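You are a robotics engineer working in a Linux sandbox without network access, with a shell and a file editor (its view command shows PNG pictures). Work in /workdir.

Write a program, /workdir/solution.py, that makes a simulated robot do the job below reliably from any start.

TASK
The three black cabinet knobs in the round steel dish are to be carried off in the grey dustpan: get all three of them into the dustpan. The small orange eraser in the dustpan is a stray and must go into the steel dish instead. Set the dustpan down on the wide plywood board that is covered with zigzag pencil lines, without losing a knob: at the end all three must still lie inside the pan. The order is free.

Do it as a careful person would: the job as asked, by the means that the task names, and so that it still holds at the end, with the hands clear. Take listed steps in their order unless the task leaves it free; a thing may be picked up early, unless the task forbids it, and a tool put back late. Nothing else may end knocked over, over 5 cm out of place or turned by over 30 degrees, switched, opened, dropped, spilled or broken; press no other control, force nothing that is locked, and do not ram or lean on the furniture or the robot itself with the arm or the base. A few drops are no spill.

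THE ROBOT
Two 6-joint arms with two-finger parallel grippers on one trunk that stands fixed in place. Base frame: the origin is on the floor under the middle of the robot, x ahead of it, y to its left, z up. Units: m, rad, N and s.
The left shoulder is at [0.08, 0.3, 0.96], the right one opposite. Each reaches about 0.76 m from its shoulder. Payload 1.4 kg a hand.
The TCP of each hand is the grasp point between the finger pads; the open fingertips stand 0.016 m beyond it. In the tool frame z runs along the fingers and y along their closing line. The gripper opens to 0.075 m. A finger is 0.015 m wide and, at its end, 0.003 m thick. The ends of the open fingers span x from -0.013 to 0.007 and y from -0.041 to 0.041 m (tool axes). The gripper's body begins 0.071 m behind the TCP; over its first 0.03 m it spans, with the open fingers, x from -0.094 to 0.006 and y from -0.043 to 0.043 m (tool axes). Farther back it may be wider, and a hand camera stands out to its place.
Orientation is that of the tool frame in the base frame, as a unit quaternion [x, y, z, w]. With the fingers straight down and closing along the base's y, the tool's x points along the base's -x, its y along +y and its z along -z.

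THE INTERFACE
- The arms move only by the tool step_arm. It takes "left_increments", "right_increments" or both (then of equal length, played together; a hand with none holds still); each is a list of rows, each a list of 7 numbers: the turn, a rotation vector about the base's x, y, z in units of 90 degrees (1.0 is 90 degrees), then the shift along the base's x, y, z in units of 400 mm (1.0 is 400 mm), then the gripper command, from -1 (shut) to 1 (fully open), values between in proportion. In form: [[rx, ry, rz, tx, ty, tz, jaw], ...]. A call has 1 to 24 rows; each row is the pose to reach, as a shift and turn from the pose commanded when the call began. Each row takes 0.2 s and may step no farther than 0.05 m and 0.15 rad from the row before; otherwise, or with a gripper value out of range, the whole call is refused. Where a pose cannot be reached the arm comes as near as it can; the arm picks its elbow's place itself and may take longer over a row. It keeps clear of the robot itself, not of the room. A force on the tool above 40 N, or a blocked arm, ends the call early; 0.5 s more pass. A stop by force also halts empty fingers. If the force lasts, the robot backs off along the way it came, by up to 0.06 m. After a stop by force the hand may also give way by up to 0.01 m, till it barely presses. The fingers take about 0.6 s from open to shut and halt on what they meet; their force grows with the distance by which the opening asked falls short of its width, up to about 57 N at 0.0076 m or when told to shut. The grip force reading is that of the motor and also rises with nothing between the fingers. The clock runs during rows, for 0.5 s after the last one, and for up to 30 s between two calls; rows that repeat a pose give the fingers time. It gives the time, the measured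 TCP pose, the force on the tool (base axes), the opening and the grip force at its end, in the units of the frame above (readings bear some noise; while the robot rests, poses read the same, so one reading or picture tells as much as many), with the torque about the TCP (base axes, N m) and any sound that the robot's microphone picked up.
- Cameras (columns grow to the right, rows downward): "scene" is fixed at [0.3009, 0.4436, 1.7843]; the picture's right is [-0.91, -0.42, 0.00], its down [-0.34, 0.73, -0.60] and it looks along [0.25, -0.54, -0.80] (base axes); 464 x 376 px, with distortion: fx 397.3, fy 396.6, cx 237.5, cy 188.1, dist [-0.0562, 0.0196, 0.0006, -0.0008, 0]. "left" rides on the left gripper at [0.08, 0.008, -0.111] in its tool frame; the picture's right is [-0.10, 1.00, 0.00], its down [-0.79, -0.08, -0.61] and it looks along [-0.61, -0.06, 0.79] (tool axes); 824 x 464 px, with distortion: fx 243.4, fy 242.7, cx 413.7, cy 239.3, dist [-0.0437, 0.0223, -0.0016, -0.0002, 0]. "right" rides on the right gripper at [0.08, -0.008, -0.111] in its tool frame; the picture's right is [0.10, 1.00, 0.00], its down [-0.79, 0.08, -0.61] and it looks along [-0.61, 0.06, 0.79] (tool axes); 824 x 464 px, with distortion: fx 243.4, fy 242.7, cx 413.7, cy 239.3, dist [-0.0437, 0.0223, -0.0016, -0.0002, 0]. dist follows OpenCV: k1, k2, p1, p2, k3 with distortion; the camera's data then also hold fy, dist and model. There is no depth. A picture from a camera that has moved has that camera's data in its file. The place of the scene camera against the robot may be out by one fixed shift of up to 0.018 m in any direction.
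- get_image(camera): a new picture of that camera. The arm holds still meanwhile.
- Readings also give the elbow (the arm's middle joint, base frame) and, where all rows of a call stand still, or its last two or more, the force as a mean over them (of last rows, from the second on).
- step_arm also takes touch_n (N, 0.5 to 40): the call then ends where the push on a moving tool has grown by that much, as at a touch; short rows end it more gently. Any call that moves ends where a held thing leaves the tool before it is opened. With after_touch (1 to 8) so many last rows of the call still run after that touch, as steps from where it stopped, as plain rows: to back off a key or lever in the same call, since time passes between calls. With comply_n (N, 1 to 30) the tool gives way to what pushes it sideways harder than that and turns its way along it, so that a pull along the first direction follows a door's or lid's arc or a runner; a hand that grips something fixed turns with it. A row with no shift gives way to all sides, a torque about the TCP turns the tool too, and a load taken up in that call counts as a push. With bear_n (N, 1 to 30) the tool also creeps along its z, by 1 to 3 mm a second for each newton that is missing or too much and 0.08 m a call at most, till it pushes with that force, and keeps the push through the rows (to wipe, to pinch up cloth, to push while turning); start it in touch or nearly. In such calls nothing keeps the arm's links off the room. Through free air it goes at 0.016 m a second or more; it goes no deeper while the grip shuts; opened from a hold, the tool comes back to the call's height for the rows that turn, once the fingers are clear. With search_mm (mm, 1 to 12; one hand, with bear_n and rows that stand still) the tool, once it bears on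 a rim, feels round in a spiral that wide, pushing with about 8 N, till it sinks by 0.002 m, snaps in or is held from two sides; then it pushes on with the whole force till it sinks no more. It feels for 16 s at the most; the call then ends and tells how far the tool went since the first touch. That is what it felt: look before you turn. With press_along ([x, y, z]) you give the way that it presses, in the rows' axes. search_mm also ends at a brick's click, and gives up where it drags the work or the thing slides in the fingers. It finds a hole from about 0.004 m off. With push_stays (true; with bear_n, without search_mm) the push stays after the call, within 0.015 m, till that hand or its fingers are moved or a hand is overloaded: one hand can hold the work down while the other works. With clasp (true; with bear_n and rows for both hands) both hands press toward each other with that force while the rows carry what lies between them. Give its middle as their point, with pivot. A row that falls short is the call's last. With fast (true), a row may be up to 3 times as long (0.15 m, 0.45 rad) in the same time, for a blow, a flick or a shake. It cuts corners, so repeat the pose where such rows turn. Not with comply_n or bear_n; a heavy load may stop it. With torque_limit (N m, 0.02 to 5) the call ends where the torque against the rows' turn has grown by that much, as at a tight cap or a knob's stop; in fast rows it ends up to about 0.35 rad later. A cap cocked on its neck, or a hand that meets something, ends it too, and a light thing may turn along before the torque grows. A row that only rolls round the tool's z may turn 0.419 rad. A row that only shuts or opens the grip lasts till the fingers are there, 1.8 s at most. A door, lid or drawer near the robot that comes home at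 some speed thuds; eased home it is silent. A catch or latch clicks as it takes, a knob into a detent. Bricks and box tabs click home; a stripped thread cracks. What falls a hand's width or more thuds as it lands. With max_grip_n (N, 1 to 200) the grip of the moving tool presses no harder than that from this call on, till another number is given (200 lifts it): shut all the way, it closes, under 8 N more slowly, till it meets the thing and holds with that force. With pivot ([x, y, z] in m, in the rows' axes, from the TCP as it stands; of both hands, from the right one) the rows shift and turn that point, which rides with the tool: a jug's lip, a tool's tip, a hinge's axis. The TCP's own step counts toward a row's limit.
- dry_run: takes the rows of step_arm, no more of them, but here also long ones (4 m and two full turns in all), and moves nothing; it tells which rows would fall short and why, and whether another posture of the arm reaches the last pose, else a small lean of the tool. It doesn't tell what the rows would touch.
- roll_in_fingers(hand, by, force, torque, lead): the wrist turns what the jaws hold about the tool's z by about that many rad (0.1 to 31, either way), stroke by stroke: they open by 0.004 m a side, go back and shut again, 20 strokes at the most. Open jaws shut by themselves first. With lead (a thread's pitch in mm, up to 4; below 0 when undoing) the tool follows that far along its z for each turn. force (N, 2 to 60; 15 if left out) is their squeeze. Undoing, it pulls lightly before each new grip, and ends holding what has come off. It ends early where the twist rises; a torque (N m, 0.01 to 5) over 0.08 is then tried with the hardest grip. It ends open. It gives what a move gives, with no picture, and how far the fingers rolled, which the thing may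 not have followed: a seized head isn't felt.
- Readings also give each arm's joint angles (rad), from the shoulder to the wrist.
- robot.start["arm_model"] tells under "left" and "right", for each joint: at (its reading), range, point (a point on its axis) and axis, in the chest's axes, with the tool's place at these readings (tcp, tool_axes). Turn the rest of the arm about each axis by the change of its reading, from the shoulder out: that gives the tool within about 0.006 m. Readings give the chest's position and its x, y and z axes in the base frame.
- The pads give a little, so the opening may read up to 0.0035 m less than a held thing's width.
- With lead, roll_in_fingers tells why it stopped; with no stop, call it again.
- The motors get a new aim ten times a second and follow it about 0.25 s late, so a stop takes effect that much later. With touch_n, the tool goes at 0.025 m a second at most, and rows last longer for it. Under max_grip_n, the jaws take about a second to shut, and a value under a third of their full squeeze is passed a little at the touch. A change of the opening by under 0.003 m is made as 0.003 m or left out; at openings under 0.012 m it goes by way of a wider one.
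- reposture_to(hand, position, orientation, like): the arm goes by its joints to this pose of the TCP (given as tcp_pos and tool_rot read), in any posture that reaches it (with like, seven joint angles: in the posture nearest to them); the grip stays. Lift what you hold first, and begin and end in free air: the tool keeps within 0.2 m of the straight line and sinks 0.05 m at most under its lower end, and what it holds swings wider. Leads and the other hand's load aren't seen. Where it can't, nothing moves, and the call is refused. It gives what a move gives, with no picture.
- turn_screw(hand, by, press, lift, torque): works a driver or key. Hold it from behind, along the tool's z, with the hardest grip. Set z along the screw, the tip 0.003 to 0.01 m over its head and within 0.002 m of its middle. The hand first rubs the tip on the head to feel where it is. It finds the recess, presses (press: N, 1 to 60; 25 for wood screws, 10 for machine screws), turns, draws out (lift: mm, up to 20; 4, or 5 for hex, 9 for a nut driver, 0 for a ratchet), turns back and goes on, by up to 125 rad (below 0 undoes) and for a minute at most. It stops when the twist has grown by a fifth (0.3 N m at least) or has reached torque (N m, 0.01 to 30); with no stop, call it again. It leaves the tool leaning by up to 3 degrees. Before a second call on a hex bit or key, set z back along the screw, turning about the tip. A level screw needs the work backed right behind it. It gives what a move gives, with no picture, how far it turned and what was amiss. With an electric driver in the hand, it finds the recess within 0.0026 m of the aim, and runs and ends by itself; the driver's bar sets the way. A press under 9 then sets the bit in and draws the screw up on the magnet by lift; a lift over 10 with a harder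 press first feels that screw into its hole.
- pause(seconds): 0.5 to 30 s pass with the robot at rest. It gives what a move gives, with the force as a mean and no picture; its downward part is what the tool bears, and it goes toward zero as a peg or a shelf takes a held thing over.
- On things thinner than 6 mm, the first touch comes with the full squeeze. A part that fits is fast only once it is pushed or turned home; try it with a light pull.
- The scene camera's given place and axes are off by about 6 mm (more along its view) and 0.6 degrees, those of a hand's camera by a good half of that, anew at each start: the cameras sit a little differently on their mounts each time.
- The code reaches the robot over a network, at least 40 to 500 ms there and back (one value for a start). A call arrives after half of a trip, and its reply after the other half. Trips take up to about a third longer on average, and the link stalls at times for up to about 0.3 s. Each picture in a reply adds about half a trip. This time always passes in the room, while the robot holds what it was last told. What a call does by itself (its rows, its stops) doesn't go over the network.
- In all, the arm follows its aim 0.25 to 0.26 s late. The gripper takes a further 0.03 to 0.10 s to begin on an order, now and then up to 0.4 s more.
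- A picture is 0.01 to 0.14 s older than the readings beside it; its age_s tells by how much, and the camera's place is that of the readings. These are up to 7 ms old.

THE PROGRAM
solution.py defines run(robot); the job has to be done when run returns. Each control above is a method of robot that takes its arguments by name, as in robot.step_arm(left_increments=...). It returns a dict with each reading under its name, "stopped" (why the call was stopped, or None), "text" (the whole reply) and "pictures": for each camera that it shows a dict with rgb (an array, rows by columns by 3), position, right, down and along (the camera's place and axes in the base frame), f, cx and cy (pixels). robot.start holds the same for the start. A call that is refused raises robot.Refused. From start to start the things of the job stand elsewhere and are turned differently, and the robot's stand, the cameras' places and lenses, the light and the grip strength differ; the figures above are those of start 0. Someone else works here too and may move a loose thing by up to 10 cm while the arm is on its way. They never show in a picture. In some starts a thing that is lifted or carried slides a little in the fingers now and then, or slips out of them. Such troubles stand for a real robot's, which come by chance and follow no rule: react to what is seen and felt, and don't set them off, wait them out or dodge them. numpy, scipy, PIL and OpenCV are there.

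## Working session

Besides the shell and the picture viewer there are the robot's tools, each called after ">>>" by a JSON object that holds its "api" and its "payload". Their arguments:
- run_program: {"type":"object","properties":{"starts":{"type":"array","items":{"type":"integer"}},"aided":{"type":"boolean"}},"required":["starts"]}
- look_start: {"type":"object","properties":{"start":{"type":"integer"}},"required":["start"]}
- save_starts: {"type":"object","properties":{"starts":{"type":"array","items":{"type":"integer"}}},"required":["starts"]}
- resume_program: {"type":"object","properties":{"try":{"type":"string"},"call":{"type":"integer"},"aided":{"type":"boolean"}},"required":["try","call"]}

Start 0 reads:
time_s: 0.0
left_tcp_pos: [0.3061, 0.2979, 0.8843]
left_tool_rot: [-0.001, 1.0, -0.003, 0.001]
left_force: [-0.3, 0.2, -0.1]
left_wrist_torque: [0.04, 0.03, 0.0]
left_grip_width: 0.075
left_finger_force: 0.0
left_joint angles: [0.003, 0.14, 0.0, 2.065, 0.935, 1.566, 0.007]
left_elbow: [0.117, 0.3, 1.2211]
right_tcp_pos: [0.3939, -0.3025, 0.8844]
right_tool_rot: [0.0, 1.0, -0.003, -0.006]
right_force: [-0.4, -0.3, 0.2]
right_wrist_torque: [0.02, 0.05, 0.0]
right_grip_width: 0.075
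right_finger_force: 0.1
right_joint angles: [-0.003, 0.468, 0.0, 1.63, 1.056, 1.576, -0.003]
right_elbow: [0.199, -0.3012, 1.1958]
chest position: [0.0001, 0.0001, 0.9602]
chest axes: [[1.0, 0.0, 0.0], [0.0, 1.0, 0.0], [0.0, 0.0, 1.0]]
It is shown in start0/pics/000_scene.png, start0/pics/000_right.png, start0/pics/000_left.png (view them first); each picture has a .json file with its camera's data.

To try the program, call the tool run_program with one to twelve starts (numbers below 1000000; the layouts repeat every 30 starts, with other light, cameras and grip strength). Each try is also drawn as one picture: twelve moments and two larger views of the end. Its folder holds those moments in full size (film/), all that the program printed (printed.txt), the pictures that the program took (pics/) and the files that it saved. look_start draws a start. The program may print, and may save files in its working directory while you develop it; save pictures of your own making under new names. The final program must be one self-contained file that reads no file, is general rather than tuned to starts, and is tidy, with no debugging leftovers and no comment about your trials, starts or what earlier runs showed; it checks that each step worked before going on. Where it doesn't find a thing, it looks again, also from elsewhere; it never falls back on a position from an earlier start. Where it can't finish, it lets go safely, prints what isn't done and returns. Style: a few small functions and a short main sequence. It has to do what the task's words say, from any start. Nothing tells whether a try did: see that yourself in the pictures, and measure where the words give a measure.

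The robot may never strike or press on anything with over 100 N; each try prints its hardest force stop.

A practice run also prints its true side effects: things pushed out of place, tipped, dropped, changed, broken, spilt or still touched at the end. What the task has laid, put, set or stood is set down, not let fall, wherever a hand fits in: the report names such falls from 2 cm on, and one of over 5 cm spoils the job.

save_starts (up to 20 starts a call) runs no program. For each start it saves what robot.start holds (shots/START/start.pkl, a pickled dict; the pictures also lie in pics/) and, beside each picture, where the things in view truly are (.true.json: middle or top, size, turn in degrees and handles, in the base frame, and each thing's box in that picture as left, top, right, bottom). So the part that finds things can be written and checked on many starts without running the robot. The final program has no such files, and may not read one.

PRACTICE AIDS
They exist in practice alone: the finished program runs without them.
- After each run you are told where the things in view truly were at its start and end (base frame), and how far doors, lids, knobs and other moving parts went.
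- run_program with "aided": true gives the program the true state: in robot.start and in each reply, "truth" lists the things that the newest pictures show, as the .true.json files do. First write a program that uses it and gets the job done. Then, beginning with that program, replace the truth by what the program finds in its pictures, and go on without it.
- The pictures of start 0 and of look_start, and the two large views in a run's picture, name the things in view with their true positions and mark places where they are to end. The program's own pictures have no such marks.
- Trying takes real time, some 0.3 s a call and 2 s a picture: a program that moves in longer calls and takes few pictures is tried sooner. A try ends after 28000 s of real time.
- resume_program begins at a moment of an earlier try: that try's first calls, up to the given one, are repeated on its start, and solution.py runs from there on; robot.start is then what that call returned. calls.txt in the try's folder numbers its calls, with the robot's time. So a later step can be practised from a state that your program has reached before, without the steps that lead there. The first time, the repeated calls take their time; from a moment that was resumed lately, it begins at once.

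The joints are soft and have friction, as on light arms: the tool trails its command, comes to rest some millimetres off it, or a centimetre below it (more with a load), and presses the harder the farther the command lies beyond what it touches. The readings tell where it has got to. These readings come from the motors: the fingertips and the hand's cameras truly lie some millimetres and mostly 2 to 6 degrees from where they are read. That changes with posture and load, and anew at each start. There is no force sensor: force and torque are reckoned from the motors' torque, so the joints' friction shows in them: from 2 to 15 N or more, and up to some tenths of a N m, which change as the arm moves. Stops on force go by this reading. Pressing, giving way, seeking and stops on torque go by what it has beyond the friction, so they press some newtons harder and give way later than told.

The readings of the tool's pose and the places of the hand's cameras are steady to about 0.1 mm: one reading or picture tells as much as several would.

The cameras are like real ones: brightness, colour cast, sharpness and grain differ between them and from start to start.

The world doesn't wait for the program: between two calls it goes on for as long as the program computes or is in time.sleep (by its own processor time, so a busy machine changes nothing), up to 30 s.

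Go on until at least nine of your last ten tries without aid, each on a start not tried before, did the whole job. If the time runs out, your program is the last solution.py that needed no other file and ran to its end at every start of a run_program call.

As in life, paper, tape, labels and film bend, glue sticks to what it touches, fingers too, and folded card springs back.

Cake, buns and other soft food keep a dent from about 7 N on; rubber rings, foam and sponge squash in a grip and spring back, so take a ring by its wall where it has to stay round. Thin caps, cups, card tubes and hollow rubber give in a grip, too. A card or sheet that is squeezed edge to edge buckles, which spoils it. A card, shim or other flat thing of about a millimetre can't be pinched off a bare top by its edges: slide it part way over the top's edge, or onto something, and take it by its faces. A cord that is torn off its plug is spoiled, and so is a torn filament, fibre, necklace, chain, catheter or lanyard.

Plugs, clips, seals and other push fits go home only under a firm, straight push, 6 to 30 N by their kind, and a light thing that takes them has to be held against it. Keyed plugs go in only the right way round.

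```bash
cd /workdir; ls -laR . | head -50; cat start0/pics/*.json; nproc; python3 -c "import cv2, scipy, numpy; print(cv2.__version__, scipy.__version__, numpy.__version__)"; pip list 2>/dev/null
```

```text
.:
total 16
drwxr-xr-x  4 agent agent 4096 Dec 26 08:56 .
drwxr-xr-x 22 root  root  4096 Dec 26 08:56 ..
drwxr-xr-x  2 agent agent 4096 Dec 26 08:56 pics
drwxr-xr-x  3 agent agent 4096 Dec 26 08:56 start0

./pics:
total 8
drwxr-xr-x 2 agent agent 4096 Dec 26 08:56 .
drwxr-xr-x 4 agent agent 4096 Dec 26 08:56 ..

./start0:
total 12
drwxr-xr-x 3 agent agent 4096 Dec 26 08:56 .
drwxr-xr-x 4 agent agent 4096 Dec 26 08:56 ..
drwxr-xr-x 2 agent agent 4096 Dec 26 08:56 pics

./start0/pics:
total 1308
drwxr-xr-x 2 agent agent   4096 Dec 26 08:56 .
drwxr-xr-x 3 agent agent   4096 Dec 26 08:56 ..
-rw-r--r-- 1 agent agent    279 Jan  1  1970 000_left.json
-rw-r--r-- 1 agent agent 467126 Jan  1  1970 000_left.png
-rw-r--r-- 1 agent agent    280 Jan  1  1970 000_right.json
-rw-r--r-- 1 agent agent 539369 Jan  1  1970 000_right.png
-rw-r--r-- 1 agent agent    278 Jan  1  1970 000_scene.json
-rw-r--r-- 1 agent agent 307117 Jan  1  1970 000_scene.png
{"position": [0.2255, 0.3048, 0.9942], "right": [0.0968, 0.9952, -0.0038], "down": [0.7861, -0.0741, 0.6137], "along": [0.6106, -0.0624, -0.7895], "f": 243.4, "cx": 413.7, "cy": 239.3, "fy": 242.7, "dist": [-0.0437, 0.0223, -0.0016, -0.0002, 0], "model": "radial", "age_s": 0.03}{"position": [0.3146, -0.3104, 0.9968], "right": [-0.0961, 0.9953, -0.0041], "down": [0.7944, 0.0792, 0.6021], "along": [0.5997, 0.0546, -0.7984], "f": 243.4, "cx": 413.7, "cy": 239.3, "fy": 242.7, "dist": [-0.0437, 0.0223, -0.0016, -0.0002, 0], "model": "radial", "age_s": 0.018}{"position": [0.3009, 0.4436, 1.7843], "right": [-0.9071, -0.4208, 0.0], "down": [-0.3374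, 0.7272, -0.5978], "along": [0.2515, -0.5422, -0.8017], "f": 397.3, "cx": 237.5, "cy": 188.1, "fy": 396.6, "dist": [-0.0562, 0.0196, 0.0006, -0.0008, 0], "model": "radial", "age_s": 0.121}2
4.12.0 1.16.1 2.3.5
```

View /workdir/start0/pics/000_scene.png

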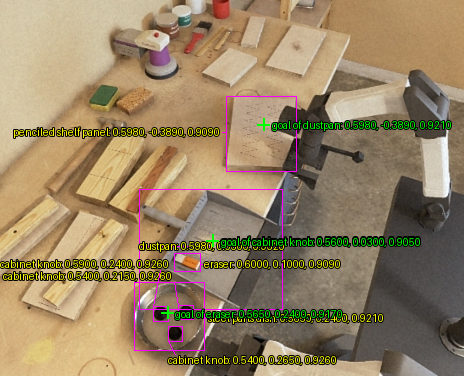

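View /workdir/start0/pics/000_left.png

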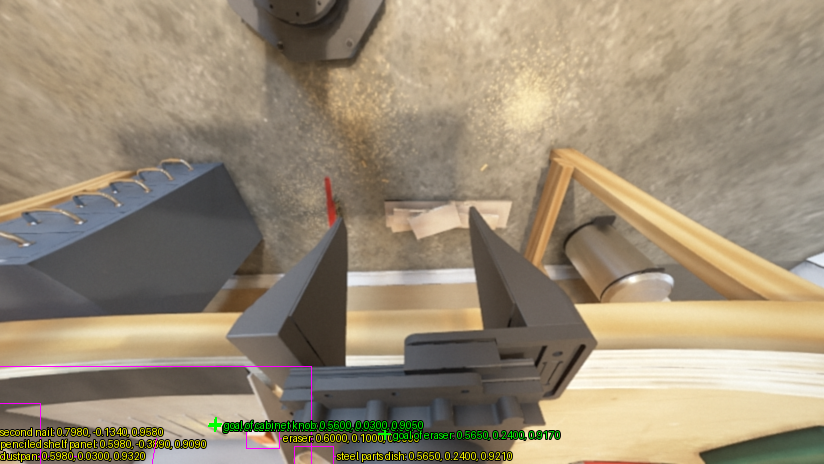

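View /workdir/start0/pics/000_right.png

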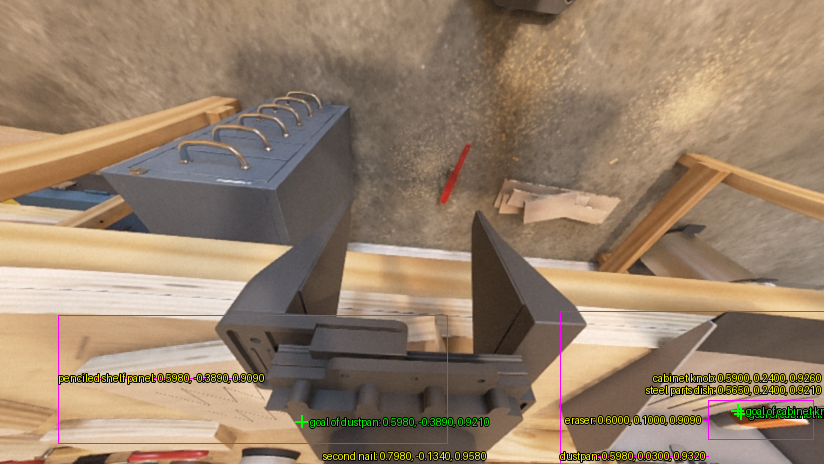

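>>> {"api": "save_starts", "payload": {"starts": [0,1,2,3,4,5,6,7,8,9,10,11,12,13,14,15,16,17,18,19]}}

```text
shots/0: start.pkl, pics/000_scene.true.json, pics/000_right.true.json, pics/000_left.true.json
shots/1: start.pkl, pics/000_scene.true.json, pics/000_right.true.json, pics/000_left.true.json
shots/2: start.pkl, pics/000_scene.true.json, pics/000_right.true.json, pics/000_left.true.json
shots/3: start.pkl, pics/000_scene.true.json, pics/000_right.true.json, pics/000_left.true.json
shots/4: start.pkl, pics/000_scene.true.json, pics/000_right.true.json, pics/000_left.true.json
shots/5: start.pkl, pics/000_scene.true.json, pics/000_right.true.json, pics/000_left.true.json
shots/6: start.pkl, pics/000_scene.true.json, pics/000_right.true.json, pics/000_left.true.json
shots/7: start.pkl, pics/000_scene.true.json, pics/000_right.true.json, pics/000_left.true.json
shots/8: start.pkl, pics/000_scene.true.json, pics/000_right.true.json, pics/000_left.true.json
shots/9: start.pkl, pics/000_scene.true.json, pics/000_right.true.json, pics/000_left.true.json
shots/10: start.pkl, pics/000_scene.true.json, pics/000_right.true.json, pics/000_left.true.json
shots/11: start.pkl, pics/000_scene.true.json, pics/000_right.true.json, pics/000_left.true.json
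shots/12: start.pkl, pics/000_scene.true.json, pics/000_right.true.json, pics/000_left.true.json
shots/13: start.pkl, pics/000_scene.true.json, pics/000_right.true.json, pics/000_left.true.json
shots/14: start.pkl, pics/000_scene.true.json, pics/000_right.true.json, pics/000_left.true.json
shots/15: start.pkl, pics/000_scene.true.json, pics/000_right.true.json, pics/000_left.true.json
shots/16: start.pkl, pics/000_scene.true.json, pics/000_right.true.json, pics/000_left.true.json
shots/17: start.pkl, pics/000_scene.true.json, pics/000_right.true.json, pics/000_left.true.json
shots/18: start.pkl, pics/000_scene.true.json, pics/000_right.true.json, pics/000_left.true.json
shots/19: start.pkl, pics/000_scene.true.json, pics/000_right.true.json, pics/000_left.true.json
```

>>> {"api": "save_starts", "payload": {"starts": [20,21,22,23,24,25,26,27,28,29,30,31,32,33,34,35,36,37,38,39]}}

```text
shots/20: start.pkl, pics/000_scene.true.json, pics/000_right.true.json, pics/000_left.true.json
shots/21: start.pkl, pics/000_scene.true.json, pics/000_right.true.json, pics/000_left.true.json
shots/22: start.pkl, pics/000_scene.true.json, pics/000_right.true.json, pics/000_left.true.json
shots/23: start.pkl, pics/000_scene.true.json, pics/000_right.true.json, pics/000_left.true.json
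shots/24: start.pkl, pics/000_scene.true.json, pics/000_right.true.json, pics/000_left.true.json
shots/25: start.pkl, pics/000_scene.true.json, pics/000_right.true.json, pics/000_left.true.json
shots/26: start.pkl, pics/000_scene.true.json, pics/000_right.true.json, pics/000_left.true.json
shots/27: start.pkl, pics/000_scene.true.json, pics/000_right.true.json, pics/000_left.true.json
shots/28: start.pkl, pics/000_scene.true.json, pics/000_right.true.json, pics/000_left.true.json
shots/29: start.pkl, pics/000_scene.true.json, pics/000_right.true.json, pics/000_left.true.json
shots/30: start.pkl, pics/000_scene.true.json, pics/000_right.true.json, pics/000_left.true.json
shots/31: start.pkl, pics/000_scene.true.json, pics/000_right.true.json, pics/000_left.true.json
shots/32: start.pkl, pics/000_scene.true.json, pics/000_right.true.json, pics/000_left.true.json
shots/33: start.pkl, pics/000_scene.true.json, pics/000_right.true.json, pics/000_left.true.json
shots/34: start.pkl, pics/000_scene.true.json, pics/000_right.true.json, pics/000_left.true.json
shots/35: start.pkl, pics/000_scene.true.json, pics/000_right.true.json, pics/000_left.true.json
shots/36: start.pkl, pics/000_scene.true.json, pics/000_right.true.json, pics/000_left.true.json
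shots/37: start.pkl, pics/000_scene.true.json, pics/000_right.true.json, pics/000_left.true.json
shots/38: start.pkl, pics/000_scene.true.json, pics/000_right.true.json, pics/000_left.true.json
shots/39: start.pkl, pics/000_scene.true.json, pics/000_right.true.json, pics/000_left.true.json
```

```bash
cd /workdir; ls shots/0 shots/0/pics; cat shots/0/pics/000_scene.true.json; python3 -c "
import pickle, pprint
s=pickle.load(open('shots/0/start.pkl','rb'))
for k,v in s.items():
    if k=='pictures':
        for c,p in v.items():
            print(c,{a:(b if a!='rgb' else b.shape) for a,b in p.items()})
    else: print(k); pprint.pprint(v,width=200)
"
```

```text
shots/0:
pics
start.pkl

shots/0/pics:
000_left.json
000_left.png
000_left.true.json
000_right.json
000_right.png
000_right.true.json
000_scene.json
000_scene.png
000_scene.true.json
{"time_s": 0.0, "things": [{"name": "cabinet knob", "centre": [0.54, 0.265, 0.926], "size": [0.031, 0.031, 0.025], "yaw": 0.0, "tilt": 0, "foot_top_z": [0.914, 0.939], "box": [168, 326, 182, 341]}, {"name": "dustpan", "centre": [0.598, 0.03, 0.932], "size": [0.343, 0.245, 0.064], "yaw": -180.0, "tilt": 0, "foot_top_z": [0.9, 0.964], "handles": [[0.717, 0.03, 0.949]], "box": [139, 189, 282, 309]}, {"name": "cabinet knob", "centre": [0.54, 0.215, 0.926], "size": [0.031, 0.031, 0.025], "yaw": 0.0, "tilt": 0, "foot_top_z": [0.914, 0.939], "box": [178, 305, 193, 319]}, {"name": "eraser", "centre": [0.6, 0.1, 0.909], "size": [0.062, 0.022, 0.012], "yaw": 0.0, "tilt": 0, "foot_top_z": [0.903, 0.915], "box": [174, 253, 200, 271]}, {"name": "steel parts dish", "centre": [0.565, 0.24, 0.921], "size": [0.15, 0.146, 0.042], "yaw": 0.0, "tilt": 0, "foot_top_z": [0.9, 0.942], "box": [134, 282, 204, 350]}, {"name": "cabinet knob", "centre": [0.59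, 0.24, 0.926], "size": [0.031, 0.031, 0.025], "yaw": 0.0, "tilt": 0, "foot_top_z": [0.914, 0.939], "box": [153, 306, 168, 321]}, {"name": "dustpan", "top": [0.56, 0.03, 0.905], "size": [0.143, 0.202], "yaw": -180.0}, {"name": "penciled shelf panel", "centre": [0.598, -0.389, 0.909], "size": [0.3, 0.2, 0.018], "yaw": -70.0, "tilt": 0, "foot_top_z": [0.9, 0.918], "box": [226, 96, 296, 171]}, {"name": "second nail", "centre": [0.798, -0.134, 0.958], "moves": "slides", "axis": [0.0, 0.0, -1.0], "now": 0.0, "shut_open": [0.0, 0.026]}]}stopped
None
text
('time_s: 0.0\n'
 'left_tcp_pos: [0.3061, 0.2979, 0.8843]\n'
 'left_tool_rot: [-0.001, 1.0, -0.003, 0.001]\n'
 'left_force: [-0.3, 0.2, -0.1]\n'
 'left_wrist_torque: [0.04, 0.03, 0.0]\n'
 'left_grip_width: 0.075\n'
 'left_finger_force: 0.0\n'
 'left_joint angles: [0.003, 0.14, 0.0, 2.065, 0.935, 1.566, 0.007]\n'
 'left_elbow: [0.117, 0.3, 1.2211]\n'
 'right_tcp_pos: [0.3939, -0.3025, 0.8844]\n'
 'right_tool_rot: [0.0, 1.0, -0.003, -0.006]\n'
 'right_force: [-0.4, -0.3, 0.2]\n'
 'right_wrist_torque: [0.02, 0.05, 0.0]\n'
 'right_grip_width: 0.075\n'
 'right_finger_force: 0.1\n'
 'right_joint angles: [-0.003, 0.468, 0.0, 1.63, 1.056, 1.576, -0.003]\n'
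 'right_elbow: [0.199, -0.3012, 1.1958]\n'
 'chest position: [0.0001, 0.0001, 0.9602]\n'
 'chest axes: [[1.0, 0.0, 0.0], [0.0, 1.0, 0.0], [0.0, 0.0, 1.0]]')
time_s
0.0
left_tcp_pos
[0.3061, 0.2979, 0.8843]
left_tool_rot
[-0.001, 1.0, -0.003, 0.001]
left_force
[-0.3, 0.2, -0.1]
left_wrist_torque
[0.04, 0.03, 0.0]
left_grip_width
0.075
left_finger_force
0.0
left_joint angles
[0.003, 0.14, 0.0, 2.065, 0.935, 1.566, 0.007]
left_elbow
[0.117, 0.3, 1.2211]
right_tcp_pos
[0.3939, -0.3025, 0.8844]
right_tool_rot
[0.0, 1.0, -0.003, -0.006]
right_force
[-0.4, -0.3, 0.2]
right_wrist_torque
[0.02, 0.05, 0.0]
right_grip_width
0.075
right_finger_force
0.1
right_joint angles
[-0.003, 0.468, 0.0, 1.63, 1.056, 1.576, -0.003]
right_elbow
[0.199, -0.3012, 1.1958]
chest position
[0.0001, 0.0001, 0.9602]
chest axes
[[1.0, 0.0, 0.0], [0.0, 1.0, 0.0], [0.0, 0.0, 1.0]]
scene {'position': array([0.3009, 0.4436, 1.7843]), 'right': array([-0.9071, -0.4208,  0.    ]), 'down': array([-0.3374,  0.7272, -0.5978]), 'along': array([ 0.2515, -0.5422, -0.8017]), 'f': 397.3, 'cx': 237.5, 'cy': 188.1, 'fy': 396.6, 'dist': array([-0.0562,  0.0196,  0.0006, -0.0008,  0.    ]), 'model': 'radial', 'age_s': 0.121, 'rgb': (376, 464, 3)}
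right {'position': array([ 0.3146, -0.3104,  0.9968]), 'right': array([-0.0961,  0.9953, -0.0041]), 'down': array([0.7944, 0.0792, 0.6021]), 'along': array([ 0.5997,  0.0546, -0.7984]), 'f': 243.4, 'cx': 413.7, 'cy': 239.3, 'fy': 242.7, 'dist': array([-0.0437,  0.0223, -0.0016, -0.0002,  0.    ]), 'model': 'radial', 'age_s': 0.018, 'rgb': (464, 824, 3)}
left {'position': array([0.2255, 0.3048, 0.9942]), 'right': array([ 0.0968,  0.9952, -0.0038]), 'down': array([ 0.7861, -0.0741,  0.6137]), 'along': array([ 0.6106, -0.0624, -0.7895]), 'f': 243.4, 'cx': 413.7, 'cy': 239.3, 'fy': 242.7, 'dist': array([-0.0437,  0.0223, -0.0016, -0.0002,  0.    ]), 'model': 'radial', 'age_s': 0.03, 'rgb': (464, 824, 3)}
arm_model
{'left': {'at': [0.00401, 0.13998, 0.0, 2.0649, 0.9355, 1.56608, 0.00646],
          'axis': [[0.0, 0.0, -1.0], [0.0041, 1.0, 0.0], [0.0, 0.0, 0.0], [0.0041, 1.0, 0.0], [0.0041, 1.0, 0.0], [1.0, -0.0041, 0.0012], [-0.0012, 0.0048, 1.0]],
          'point': [[0.06, 0.3, -0.0409], [0.08, 0.2999, 0.0], [0.08, 0.2999, 0.0], [0.1168, 0.2997, 0.2614], [0.3498, 0.2988, 0.1646], [0.3894, 0.2987, 0.0907], [0.3499, 0.2986, 0.0553]],
          'range': [[-2.58309, 3.01942], [-1.53589, 2.05949], [0.0, 0.0], [0.03491, 3.05433], [-1.53589, 1.53589], [0.03491, 3.10669], [-2.05949, 2.05949]],
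          'slides': [False, False, False, False, False, False, False],
          'tcp': [0.3061, 0.2979, -0.0757],
          'tool_axes': [[-1.0, -0.0023, -0.0012], [-0.0023, 1.0, -0.0048], [0.0012, -0.0048, -1.0]]},
 'right': {'at': [-0.00401, 0.46775, 0.0, 1.63031, 1.0561, 1.57656, -0.00401],
           'axis': [[0.0, 0.0, 1.0], [0.0041, 1.0, 0.0], [0.0, 0.0, 0.0], [0.0041, 1.0, 0.0], [0.0041, 1.0, 0.0], [-0.9999, 0.0041, 0.0126], [-0.0127, -0.0057, -0.9999]],
           'point': [[0.06, -0.3, -0.0409], [0.08, -0.3001, 0.0], [0.08, -0.3001, 0.0], [0.199, -0.3005, 0.2356], [0.441, -0.3015, 0.1642], [0.4795, -0.3017, 0.0897], [0.4396, -0.3018, 0.0549]],
           'range': [[-2.58309, 3.01942], [-1.53589, 2.05949], [0.0, 0.0], [0.03491, 3.05433], [-1.53589, 1.53589], [0.03491, 3.10669], [-2.05949, 2.05949]],
           'slides': [False, False, False, False, False, False, False],
           'tcp': [0.3939, -0.3025, -0.0755],
           'tool_axes': [[-0.9999, 0.0, 0.0127], [-0.0001, 1.0, -0.0057], [-0.0127, -0.0057, -0.9999]]}}
```

```bash
cd /workdir; mkdir -p dev; python3 -c "
import pickle, json, numpy as np
from PIL import Image, ImageDraw
for g in range(4):
    im=Image.new('RGB',(464*4,376*3))
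    for i in range(10):
        n=g*10+i
        s=pickle.load(open(f'shots/{n}/start.pkl','rb'))
        p=Image.fromarray(s['pictures']['scene']['rgb']); ImageDraw.Draw(p).text((5,5),str(n),fill=(255,0,0))
        im.paste(p,((i%4)*464,(i//4)*376))
    im.save(f'dev/m{g}.png')
for n in range(40):
    s=pickle.load(open(f'shots/{n}/start.pkl','rb'))
    t=json.load(open(f'shots/{n}/pics/000_scene.true.json'))
    print(n, 'cam',s['pictures']['scene']['position'],s['pictures']['scene']['along'],s['pictures']['scene']['f'], s['left_tcp_pos'], s['right_tcp_pos'], s['chest position'])
    for th in sorted(t['things'],key=lambda a:a['name']):
        print('    ',th['name'],th.get('centre',th.get('top')),th.get('size'),th.get('yaw'),th.get('tilt'),th.get('foot_top_z'),th.get('handles',''))
" > dev/layouts.txt; head -150 dev/layouts.txt
```

```text
0 cam [0.3009 0.4436 1.7843] [ 0.2515 -0.5422 -0.8017] 397.3 [0.3061, 0.2979, 0.8843] [0.3939, -0.3025, 0.8844] [0.0001, 0.0001, 0.9602]
     cabinet knob [0.54, 0.265, 0.926] [0.031, 0.031, 0.025] 0.0 0 [0.914, 0.939] 
     cabinet knob [0.54, 0.215, 0.926] [0.031, 0.031, 0.025] 0.0 0 [0.914, 0.939] 
     cabinet knob [0.59, 0.24, 0.926] [0.031, 0.031, 0.025] 0.0 0 [0.914, 0.939] 
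     dustpan [0.598, 0.03, 0.932] [0.343, 0.245, 0.064] -180.0 0 [0.9, 0.964] [[0.717, 0.03, 0.949]]
     dustpan [0.56, 0.03, 0.905] [0.143, 0.202] -180.0 None None 
     eraser [0.6, 0.1, 0.909] [0.062, 0.022, 0.012] 0.0 0 [0.903, 0.915] 
     penciled shelf panel [0.598, -0.389, 0.909] [0.3, 0.2, 0.018] -70.0 0 [0.9, 0.918] 
     second nail [0.798, -0.134, 0.958] None None None None 
     steel parts dish [0.565, 0.24, 0.921] [0.15, 0.146, 0.042] 0.0 0 [0.9, 0.942] 
1 cam [0.8387 0.5016 1.6562] [-0.415  -0.5601 -0.717 ] 386.6 [0.3973, 0.298, 0.8858] [0.3983, -0.3014, 0.8853] [-0.0002, 0.0001, 0.96]
     cabinet knob [0.54, 0.215, 0.926] [0.031, 0.031, 0.025] 0.0 0 [0.914, 0.939] 
     cabinet knob [0.54, 0.165, 0.926] [0.031, 0.031, 0.025] 0.0 0 [0.914, 0.939] 
     cabinet knob [0.59, 0.19, 0.926] [0.031, 0.031, 0.025] 0.0 0 [0.914, 0.939] 
     cleat [0.819, 0.153, 0.927] [0.24, 0.038, 0.019] -95.0 0 [0.918, 0.937] 
     dustpan [0.598, -0.02, 0.932] [0.343, 0.245, 0.064] -180.0 0 [0.9, 0.964] [[0.717, -0.02, 0.949]]
     dustpan [0.56, -0.02, 0.905] [0.143, 0.202] -180.0 None None 
     eraser [0.6, 0.05, 0.909] [0.062, 0.022, 0.012] 0.0 0 [0.903, 0.915] 
     first cleat screw [0.825, 0.223, 0.945] None None None None 
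     penciled shelf panel [0.583, -0.418, 0.909] [0.3, 0.2, 0.018] 95.0 0 [0.9, 0.918] 
     pine batten [0.807, -0.12, 0.919] [0.24, 0.088, 0.038] -94.0 0 [0.9, 0.938] 
     second nail [0.798, -0.184, 0.958] None None None None 
     steel parts dish [0.565, 0.19, 0.921] [0.15, 0.146, 0.042] 0.0 0 [0.9, 0.942] 
     trim strip [0.795, -0.124, 0.941] [0.24, 0.032, 0.006] -87.0 0 [0.938, 0.944] 
2 cam [ 0.6905 -0.8399  2.0727] [-0.1435  0.5699 -0.8091] 471.0 [0.3062, 0.3024, 0.8864] [0.3984, -0.3013, 0.8852] [0.0001, 0.0, 0.96]
     cabinet knob [0.54, 0.265, 0.926] [0.031, 0.031, 0.025] 0.0 0 [0.914, 0.939] 
     cabinet knob [0.54, 0.215, 0.926] [0.031, 0.031, 0.025] 0.0 0 [0.914, 0.939] 
     cabinet knob [0.59, 0.24, 0.926] [0.031, 0.031, 0.025] 0.0 0 [0.914, 0.939] 
     dustpan [0.598, 0.03, 0.932] [0.343, 0.245, 0.064] -180.0 0 [0.9, 0.964] [[0.717, 0.03, 0.949]]
     dustpan [0.56, 0.03, 0.905] [0.143, 0.202] -180.0 None None 
     eraser [0.6, 0.1, 0.909] [0.062, 0.022, 0.012] 0.0 0 [0.903, 0.915] 
     penciled shelf panel [0.579, -0.333, 0.909] [0.3, 0.2, 0.018] 88.0 0 [0.9, 0.918] 
     second nail [0.798, -0.134, 0.958] None None None None 
     steel parts dish [0.565, 0.24, 0.921] [0.15, 0.146, 0.042] 0.0 0 [0.9, 0.942] 
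3 cam [1.0462 0.5395 1.5089] [-0.5803 -0.5377 -0.6117] 441.0 [0.397, 0.2978, 0.8855] [0.3966, -0.3027, 0.8842] [0.0, -0.0001, 0.96]
     cabinet knob [0.59, 0.315, 0.926] [0.031, 0.031, 0.025] 0.0 0 [0.914, 0.939] 
     cabinet knob [0.59, 0.265, 0.926] [0.031, 0.031, 0.025] 0.0 0 [0.914, 0.939] 
     cabinet knob [0.64, 0.29, 0.926] [0.031, 0.031, 0.025] 0.0 0 [0.914, 0.939] 
     dustpan [0.648, 0.08, 0.932] [0.343, 0.245, 0.064] -180.0 0 [0.9, 0.964] [[0.767, 0.08, 0.949]]
     dustpan [0.61, 0.08, 0.905] [0.143, 0.202] -180.0 None None 
     eraser [0.65, 0.15, 0.909] [0.062, 0.022, 0.012] 0.0 0 [0.903, 0.915] 
     penciled shelf panel [0.634, -0.272, 0.909] [0.3, 0.2, 0.018] 91.0 0 [0.9, 0.918] 
     steel parts dish [0.615, 0.29, 0.921] [0.15, 0.146, 0.042] 0.0 0 [0.9, 0.942] 
4 cam [0.8677 0.5852 1.5878] [-0.4358 -0.5941 -0.6761] 432.2 [0.3066, 0.302, 0.8848] [0.3965, -0.2977, 0.8844] [0.0, 0.0001, 0.9599]
     cabinet knob [0.54, 0.265, 0.926] [0.031, 0.031, 0.025] 0.0 0 [0.914, 0.939] 
     cabinet knob [0.54, 0.215, 0.926] [0.031, 0.031, 0.025] 0.0 0 [0.914, 0.939] 
     cabinet knob [0.59, 0.24, 0.926] [0.031, 0.031, 0.025] 0.0 0 [0.914, 0.939] 
     dustpan [0.598, 0.03, 0.932] [0.343, 0.245, 0.064] -180.0 0 [0.9, 0.964] [[0.717, 0.03, 0.949]]
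     dustpan [0.56, 0.03, 0.905] [0.143, 0.202] -180.0 None None 
     eraser [0.6, 0.1, 0.909] [0.062, 0.022, 0.012] 0.0 0 [0.903, 0.915] 
     penciled shelf panel [0.609, -0.281, 0.909] [0.3, 0.2, 0.018] -88.0 0 [0.9, 0.918] 
     second nail [0.798, -0.134, 0.958] None None None None 
     steel parts dish [0.565, 0.24, 0.921] [0.15, 0.146, 0.042] 0.0 0 [0.9, 0.942] 
5 cam [1.104  0.3133 1.6376] [-0.6162 -0.2954 -0.7301] 430.8 [0.3976, 0.3027, 0.8857] [0.3975, -0.3007, 0.8845] [0.0002, 0.0, 0.96]
     cabinet knob [0.59, 0.315, 0.926] [0.031, 0.031, 0.025] 0.0 0 [0.914, 0.939] 
     cabinet knob [0.59, 0.265, 0.926] [0.031, 0.031, 0.025] 0.0 0 [0.914, 0.939] 
     cabinet knob [0.64, 0.29, 0.926] [0.031, 0.031, 0.025] 0.0 0 [0.914, 0.939] 
     dustpan [0.648, 0.08, 0.932] [0.343, 0.245, 0.064] -180.0 0 [0.9, 0.964] [[0.767, 0.08, 0.949]]
     dustpan [0.61, 0.08, 0.905] [0.143, 0.202] -180.0 None None 
     eraser [0.65, 0.15, 0.909] [0.062, 0.022, 0.012] 0.0 0 [0.903, 0.915] 
     penciled shelf panel [0.643, -0.218, 0.909] [0.3, 0.2, 0.018] -85.0 0 [0.9, 0.918] 
     steel parts dish [0.615, 0.29, 0.921] [0.15, 0.146, 0.042] 0.0 0 [0.9, 0.942] 
6 cam [ 1.0392 -0.6086  1.5478] [-0.5879  0.5762 -0.5678] 434.7 [0.3981, 0.3035, 0.885] [0.3974, -0.2975, 0.8843] [0.0, 0.0001, 0.96]
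     cabinet knob [0.54, 0.315, 0.926] [0.031, 0.031, 0.025] 0.0 0 [0.914, 0.939] 
     cabinet knob [0.54, 0.265, 0.926] [0.031, 0.031, 0.025] 0.0 0 [0.914, 0.939] 
     cabinet knob [0.59, 0.29, 0.926] [0.031, 0.031, 0.025] 0.0 0 [0.914, 0.939] 
     cleat [0.819, 0.253, 0.927] [0.24, 0.038, 0.019] -95.0 0 [0.918, 0.937] 
     dustpan [0.598, 0.08, 0.932] [0.343, 0.245, 0.064] -180.0 0 [0.9, 0.964] [[0.717, 0.08, 0.949]]
     dustpan [0.56, 0.08, 0.905] [0.143, 0.202] -180.0 None None 
     eraser [0.6, 0.15, 0.909] [0.062, 0.022, 0.012] 0.0 0 [0.903, 0.915] 
     first cleat screw [0.825, 0.323, 0.945] None None None None 
     penciled shelf panel [0.605, -0.318, 0.909] [0.3, 0.2, 0.018] -76.0 0 [0.9, 0.918] 
     second cleat screw [0.812, 0.184, 0.945] None None None None 
     shelf end [0.844, 0.26, 0.909] [0.26, 0.14, 0.018] -84.0 0 [0.9, 0.918] 
     steel parts dish [0.565, 0.29, 0.921] [0.15, 0.146, 0.042] 0.0 0 [0.9, 0.942] 
7 cam [ 0.2559 -0.609   1.7776] [ 0.2404  0.5318 -0.812 ] 333.1 [0.3065, 0.2979, 0.8865] [0.3989, -0.3025, 0.8876] [-0.0001, -0.0, 0.9601]
     cabinet knob [0.54, 0.265, 0.926] [0.031, 0.031, 0.025] 0.0 0 [0.914, 0.939] 
     cabinet knob [0.54, 0.215, 0.926] [0.031, 0.031, 0.025] 0.0 0 [0.914, 0.939] 
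     cabinet knob [0.59, 0.24, 0.926] [0.031, 0.031, 0.025] 0.0 0 [0.914, 0.939] 
     dustpan [0.598, 0.03, 0.932] [0.343, 0.245, 0.064] -180.0 0 [0.9, 0.964] [[0.717, 0.03, 0.949]]
     dustpan [0.56, 0.03, 0.905] [0.143, 0.202] -180.0 None None 
     eraser [0.6, 0.1, 0.909] [0.062, 0.022, 0.012] 0.0 0 [0.903, 0.915] 
     penciled shelf panel [0.624, -0.357, 0.909] [0.3, 0.2, 0.018] 162.0 0 [0.9, 0.918] 
     second nail [0.798, -0.134, 0.958] None None None None 
     steel parts dish [0.565, 0.24, 0.921] [0.15, 0.146, 0.042] 0.0 0 [0.9, 0.942] 
8 cam [ 0.6654 -0.6719  1.8194] [-0.1752  0.5753 -0.7989] 355.6 [0.2685, 0.5855, 0.882] [0.3962, -0.3001, 0.8843] [0.0001, 0.0001, 0.9602]
     cabinet knob [0.54, 0.315, 0.926] [0.031, 0.031, 0.025] 0.0 0 [0.914, 0.939] 
     cabinet knob [0.54, 0.265, 0.926] [0.031, 0.031, 0.025] 0.0 0 [0.914, 0.939] 
     cabinet knob [0.59, 0.29, 0.926] [0.031, 0.031, 0.025] 0.0 0 [0.914, 0.939] 
     dustpan [0.598, 0.08, 0.932] [0.343, 0.245, 0.064] -180.0 0 [0.9, 0.964] [[0.717, 0.08, 0.949]]
     dustpan [0.56, 0.08, 0.905] [0.143, 0.202] -180.0 None None 
     eraser [0.6, 0.15, 0.909] [0.062, 0.022, 0.012] 0.0 0 [0.903, 0.915] 
     penciled shelf panel [0.58, -0.324, 0.909] [0.3, 0.2, 0.018] -78.0 0 [0.9, 0.918] 
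     steel parts dish [0.565, 0.29, 0.921] [0.15, 0.146, 0.042] 0.0 0 [0.9, 0.942] 
     vise handle [0.417, 0.8, 0.946] None None None None [[0.413, 0.735, 0.946]]
     vise jaw [0.526, 0.8, 0.961] None None None None 
9 cam [1.0639 0.0261 1.798 ] [-0.5618 -0.0653 -0.8247] 442.3 [0.3024, 0.2983, 0.8888] [0.394, -0.3023, 0.8846] [0.0001, 0.0, 0.9598]
     cabinet knob [0.54, 0.265, 0.926] [0.031, 0.031, 0.025] 0.0 0 [0.914, 0.939] 
     cabinet knob [0.54, 0.215, 0.926] [0.031, 0.031, 0.025] 0.0 0 [0.914, 0.939] 
     cabinet knob [0.59, 0.24, 0.926] [0.031, 0.031, 0.025] 0.0 0 [0.914, 0.939] 
     dustpan [0.598, 0.03, 0.932] [0.343, 0.245, 0.064] -180.0 0 [0.9, 0.964] [[0.717, 0.03, 0.949]]
     dustpan [0.56, 0.03, 0.905] [0.143, 0.202] -180.0 None None 
     eraser [0.6, 0.1, 0.909] [0.062, 0.022, 0.012] 0.0 0 [0.903, 0.915] 
     penciled shelf panel [0.587, -0.326, 0.909] [0.3, 0.2, 0.018] 90.0 0 [0.9, 0.918] 
     second nail [0.798, -0.134, 0.958] None None None None 
     steel parts dish [0.565, 0.24, 0.921] [0.15, 0.146, 0.042] 0.0 0 [0.9, 0.942] 
10 cam [ 0.6865 -0.9477  1.5184] [-0.2197  0.7905 -0.5717] 371.7 [0.3973, 0.3002, 0.8856] [0.3974, -0.2993, 0.8847] [0.0001, 0.0, 0.9599]
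     cabinet knob [0.54, 0.215, 0.926] [0.031, 0.031, 0.025] 0.0 0 [0.914, 0.939] 
     cabinet knob [0.54, 0.165, 0.926] [0.031, 0.031, 0.025] 0.0 0 [0.914, 0.939] 
     cabinet knob [0.59, 0.19, 0.926] [0.031, 0.031, 0.025] 0.0 0 [0.914, 0.939] 
     cleat [0.819, 0.153, 0.927] [0.24, 0.038, 0.019] -95.0 0 [0.918, 0.937] 
     dustpan [0.598, -0.02, 0.932] [0.343, 0.245, 0.064] -180.0 0 [0.9, 0.964] [[0.717, -0.02, 0.949]]
     dustpan [0.56, -0.02, 0.905] [0.143, 0.202] -180.0 None None 
     eraser [0.6, 0.05, 0.909] [0.062, 0.022, 0.012] 0.0 0 [0.903, 0.915] 
     first cleat screw [0.825, 0.223, 0.945] None None None None 
     penciled shelf panel [0.572, -0.438, 0.909] [0.3, 0.2, 0.018] 85.0 0 [0.9, 0.918] 
     pine batten [0.807, -0.12, 0.919] [0.24, 0.088, 0.038] -94.0 0 [0.9, 0.938] 
     second nail [0.798, -0.184, 0.958] None None None None 
     steel parts dish [0.565, 0.19, 0.921] [0.15, 0.146, 0.042] 0.0 0 [0.9, 0.942] 
     trim strip [0.795, -0.124, 0.941] [0.24, 0.032, 0.006] -87.0 0 [0.938, 0.944] 
     vise jaw [0.526, 0.7, 0.961] None None None None 
11 cam [ 0.8359 -0.6147  1.7743] [-0.3652  0.5055 -0.7817] 388.9 [0.398, 0.3003, 0.885] [0.3982, -0.2976, 0.8843] [0.0002, -0.0002, 0.9598]
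     cabinet knob [0.54, 0.215, 0.926] [0.031, 0.031, 0.025] 0.0 0 [0.914, 0.939] 
     cabinet knob [0.54, 0.165, 0.926] [0.031, 0.031, 0.025] 0.0 0 [0.914, 0.939] 
     cabinet knob [0.59, 0.19, 0.926] [0.031, 0.031, 0.025] 0.0 0 [0.914, 0.939] 
     cleat [0.819, 0.153, 0.927] [0.24, 0.038, 0.019] -95.0 0 [0.918, 0.937] 
     dustpan [0.598, -0.02, 0.932] [0.343, 0.245, 0.064] -180.0 0 [0.9, 0.964] [[0.717, -0.02, 0.949]]
     dustpan [0.56, -0.02, 0.905] [0.143, 0.202] -180.0 None None 
     eraser [0.6, 0.05, 0.909] [0.062, 0.022, 0.012] 0.0 0 [0.903, 0.915] 
     first cleat screw [0.825, 0.223, 0.945] None None None None 
     penciled shelf panel [0.584, -0.379, 0.909] [0.3, 0.2, 0.018] 74.0 0 [0.9, 0.918] 
     pine batten [0.807, -0.12, 0.919] [0.24, 0.088, 0.038] -94.0 0 [0.9, 0.938] 
     second nail [0.798, -0.184, 0.958] None None None None 
     steel parts dish [0.565, 0.19, 0.921] [0.15, 0.146, 0.042] 0.0 0 [0.9, 0.942] 
     trim strip [0.795, -0.124, 0.941] [0.24, 0.032, 0.006] -87.0 0 [0.938, 0.944] 
     vise handle [0.417, 0.7, 0.946] None None None None [[0.413, 0.635, 0.946]]
     vise jaw [0.526, 0.7, 0.961] None None None None 
12 cam [0.1579 0.393  1.7423] [ 0.4405 -0.4441 -0.7802] 471.2 [0.306, 0.298, 0.8853] [0.3979, -0.3026, 0.8848] [0.0002, 0.0, 0.9599]
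     cabinet knob [0.54, 0.265, 0.926] [0.031, 0.031, 0.025] 0.0 0 [0.914, 0.939] 
     cabinet knob [0.54, 0.215, 0.926] [0.031, 0.031, 0.025] 0.0 0 [0.914, 0.939] 
     cabinet knob [0.59, 0.24, 0.926] [0.031, 0.031, 0.025] 0.0 0 [0.914, 0.939] 
     dustpan [0.598, 0.03, 0.932] [0.343, 0.245, 0.064] -180.0 0 [0.9, 0.964] [[0.717, 0.03, 0.949]]
     dustpan [0.56, 0.03, 0.905] [0.143, 0.202] -180.0 None None 
     eraser [0.6, 0.1, 0.909] [0.062, 0.022, 0.012] 0.0 0 [0.903, 0.915] 
     penciled shelf panel [0.58, -0.299, 0.909] [0.3, 0.2, 0.018] -86.0 0 [0.9, 0.918] 
     second nail [0.798, -0.134, 0.958] None None None None 
     steel parts dish [0.565, 0.24, 0.921] [0.15, 0.146, 0.042] 0.0 0 [0.9, 0.942] 
13 cam [ 0.6526 -0.7792  1.5807] [-0.1204  0.7628 -0.6353] 370.9 [0.3071, 0.302, 0.8864] [0.3983, -0.3007, 0.8855] [0.0001, 0.0, 0.96]
     cabinet knob [0.54, 0.265, 0.926] [0.031, 0.031, 0.025] 0.0 0 [0.914, 0.939] 
     cabinet knob [0.54, 0.215, 0.926] [0.031, 0.031, 0.025] 0.0 0 [0.914, 0.939] 
```

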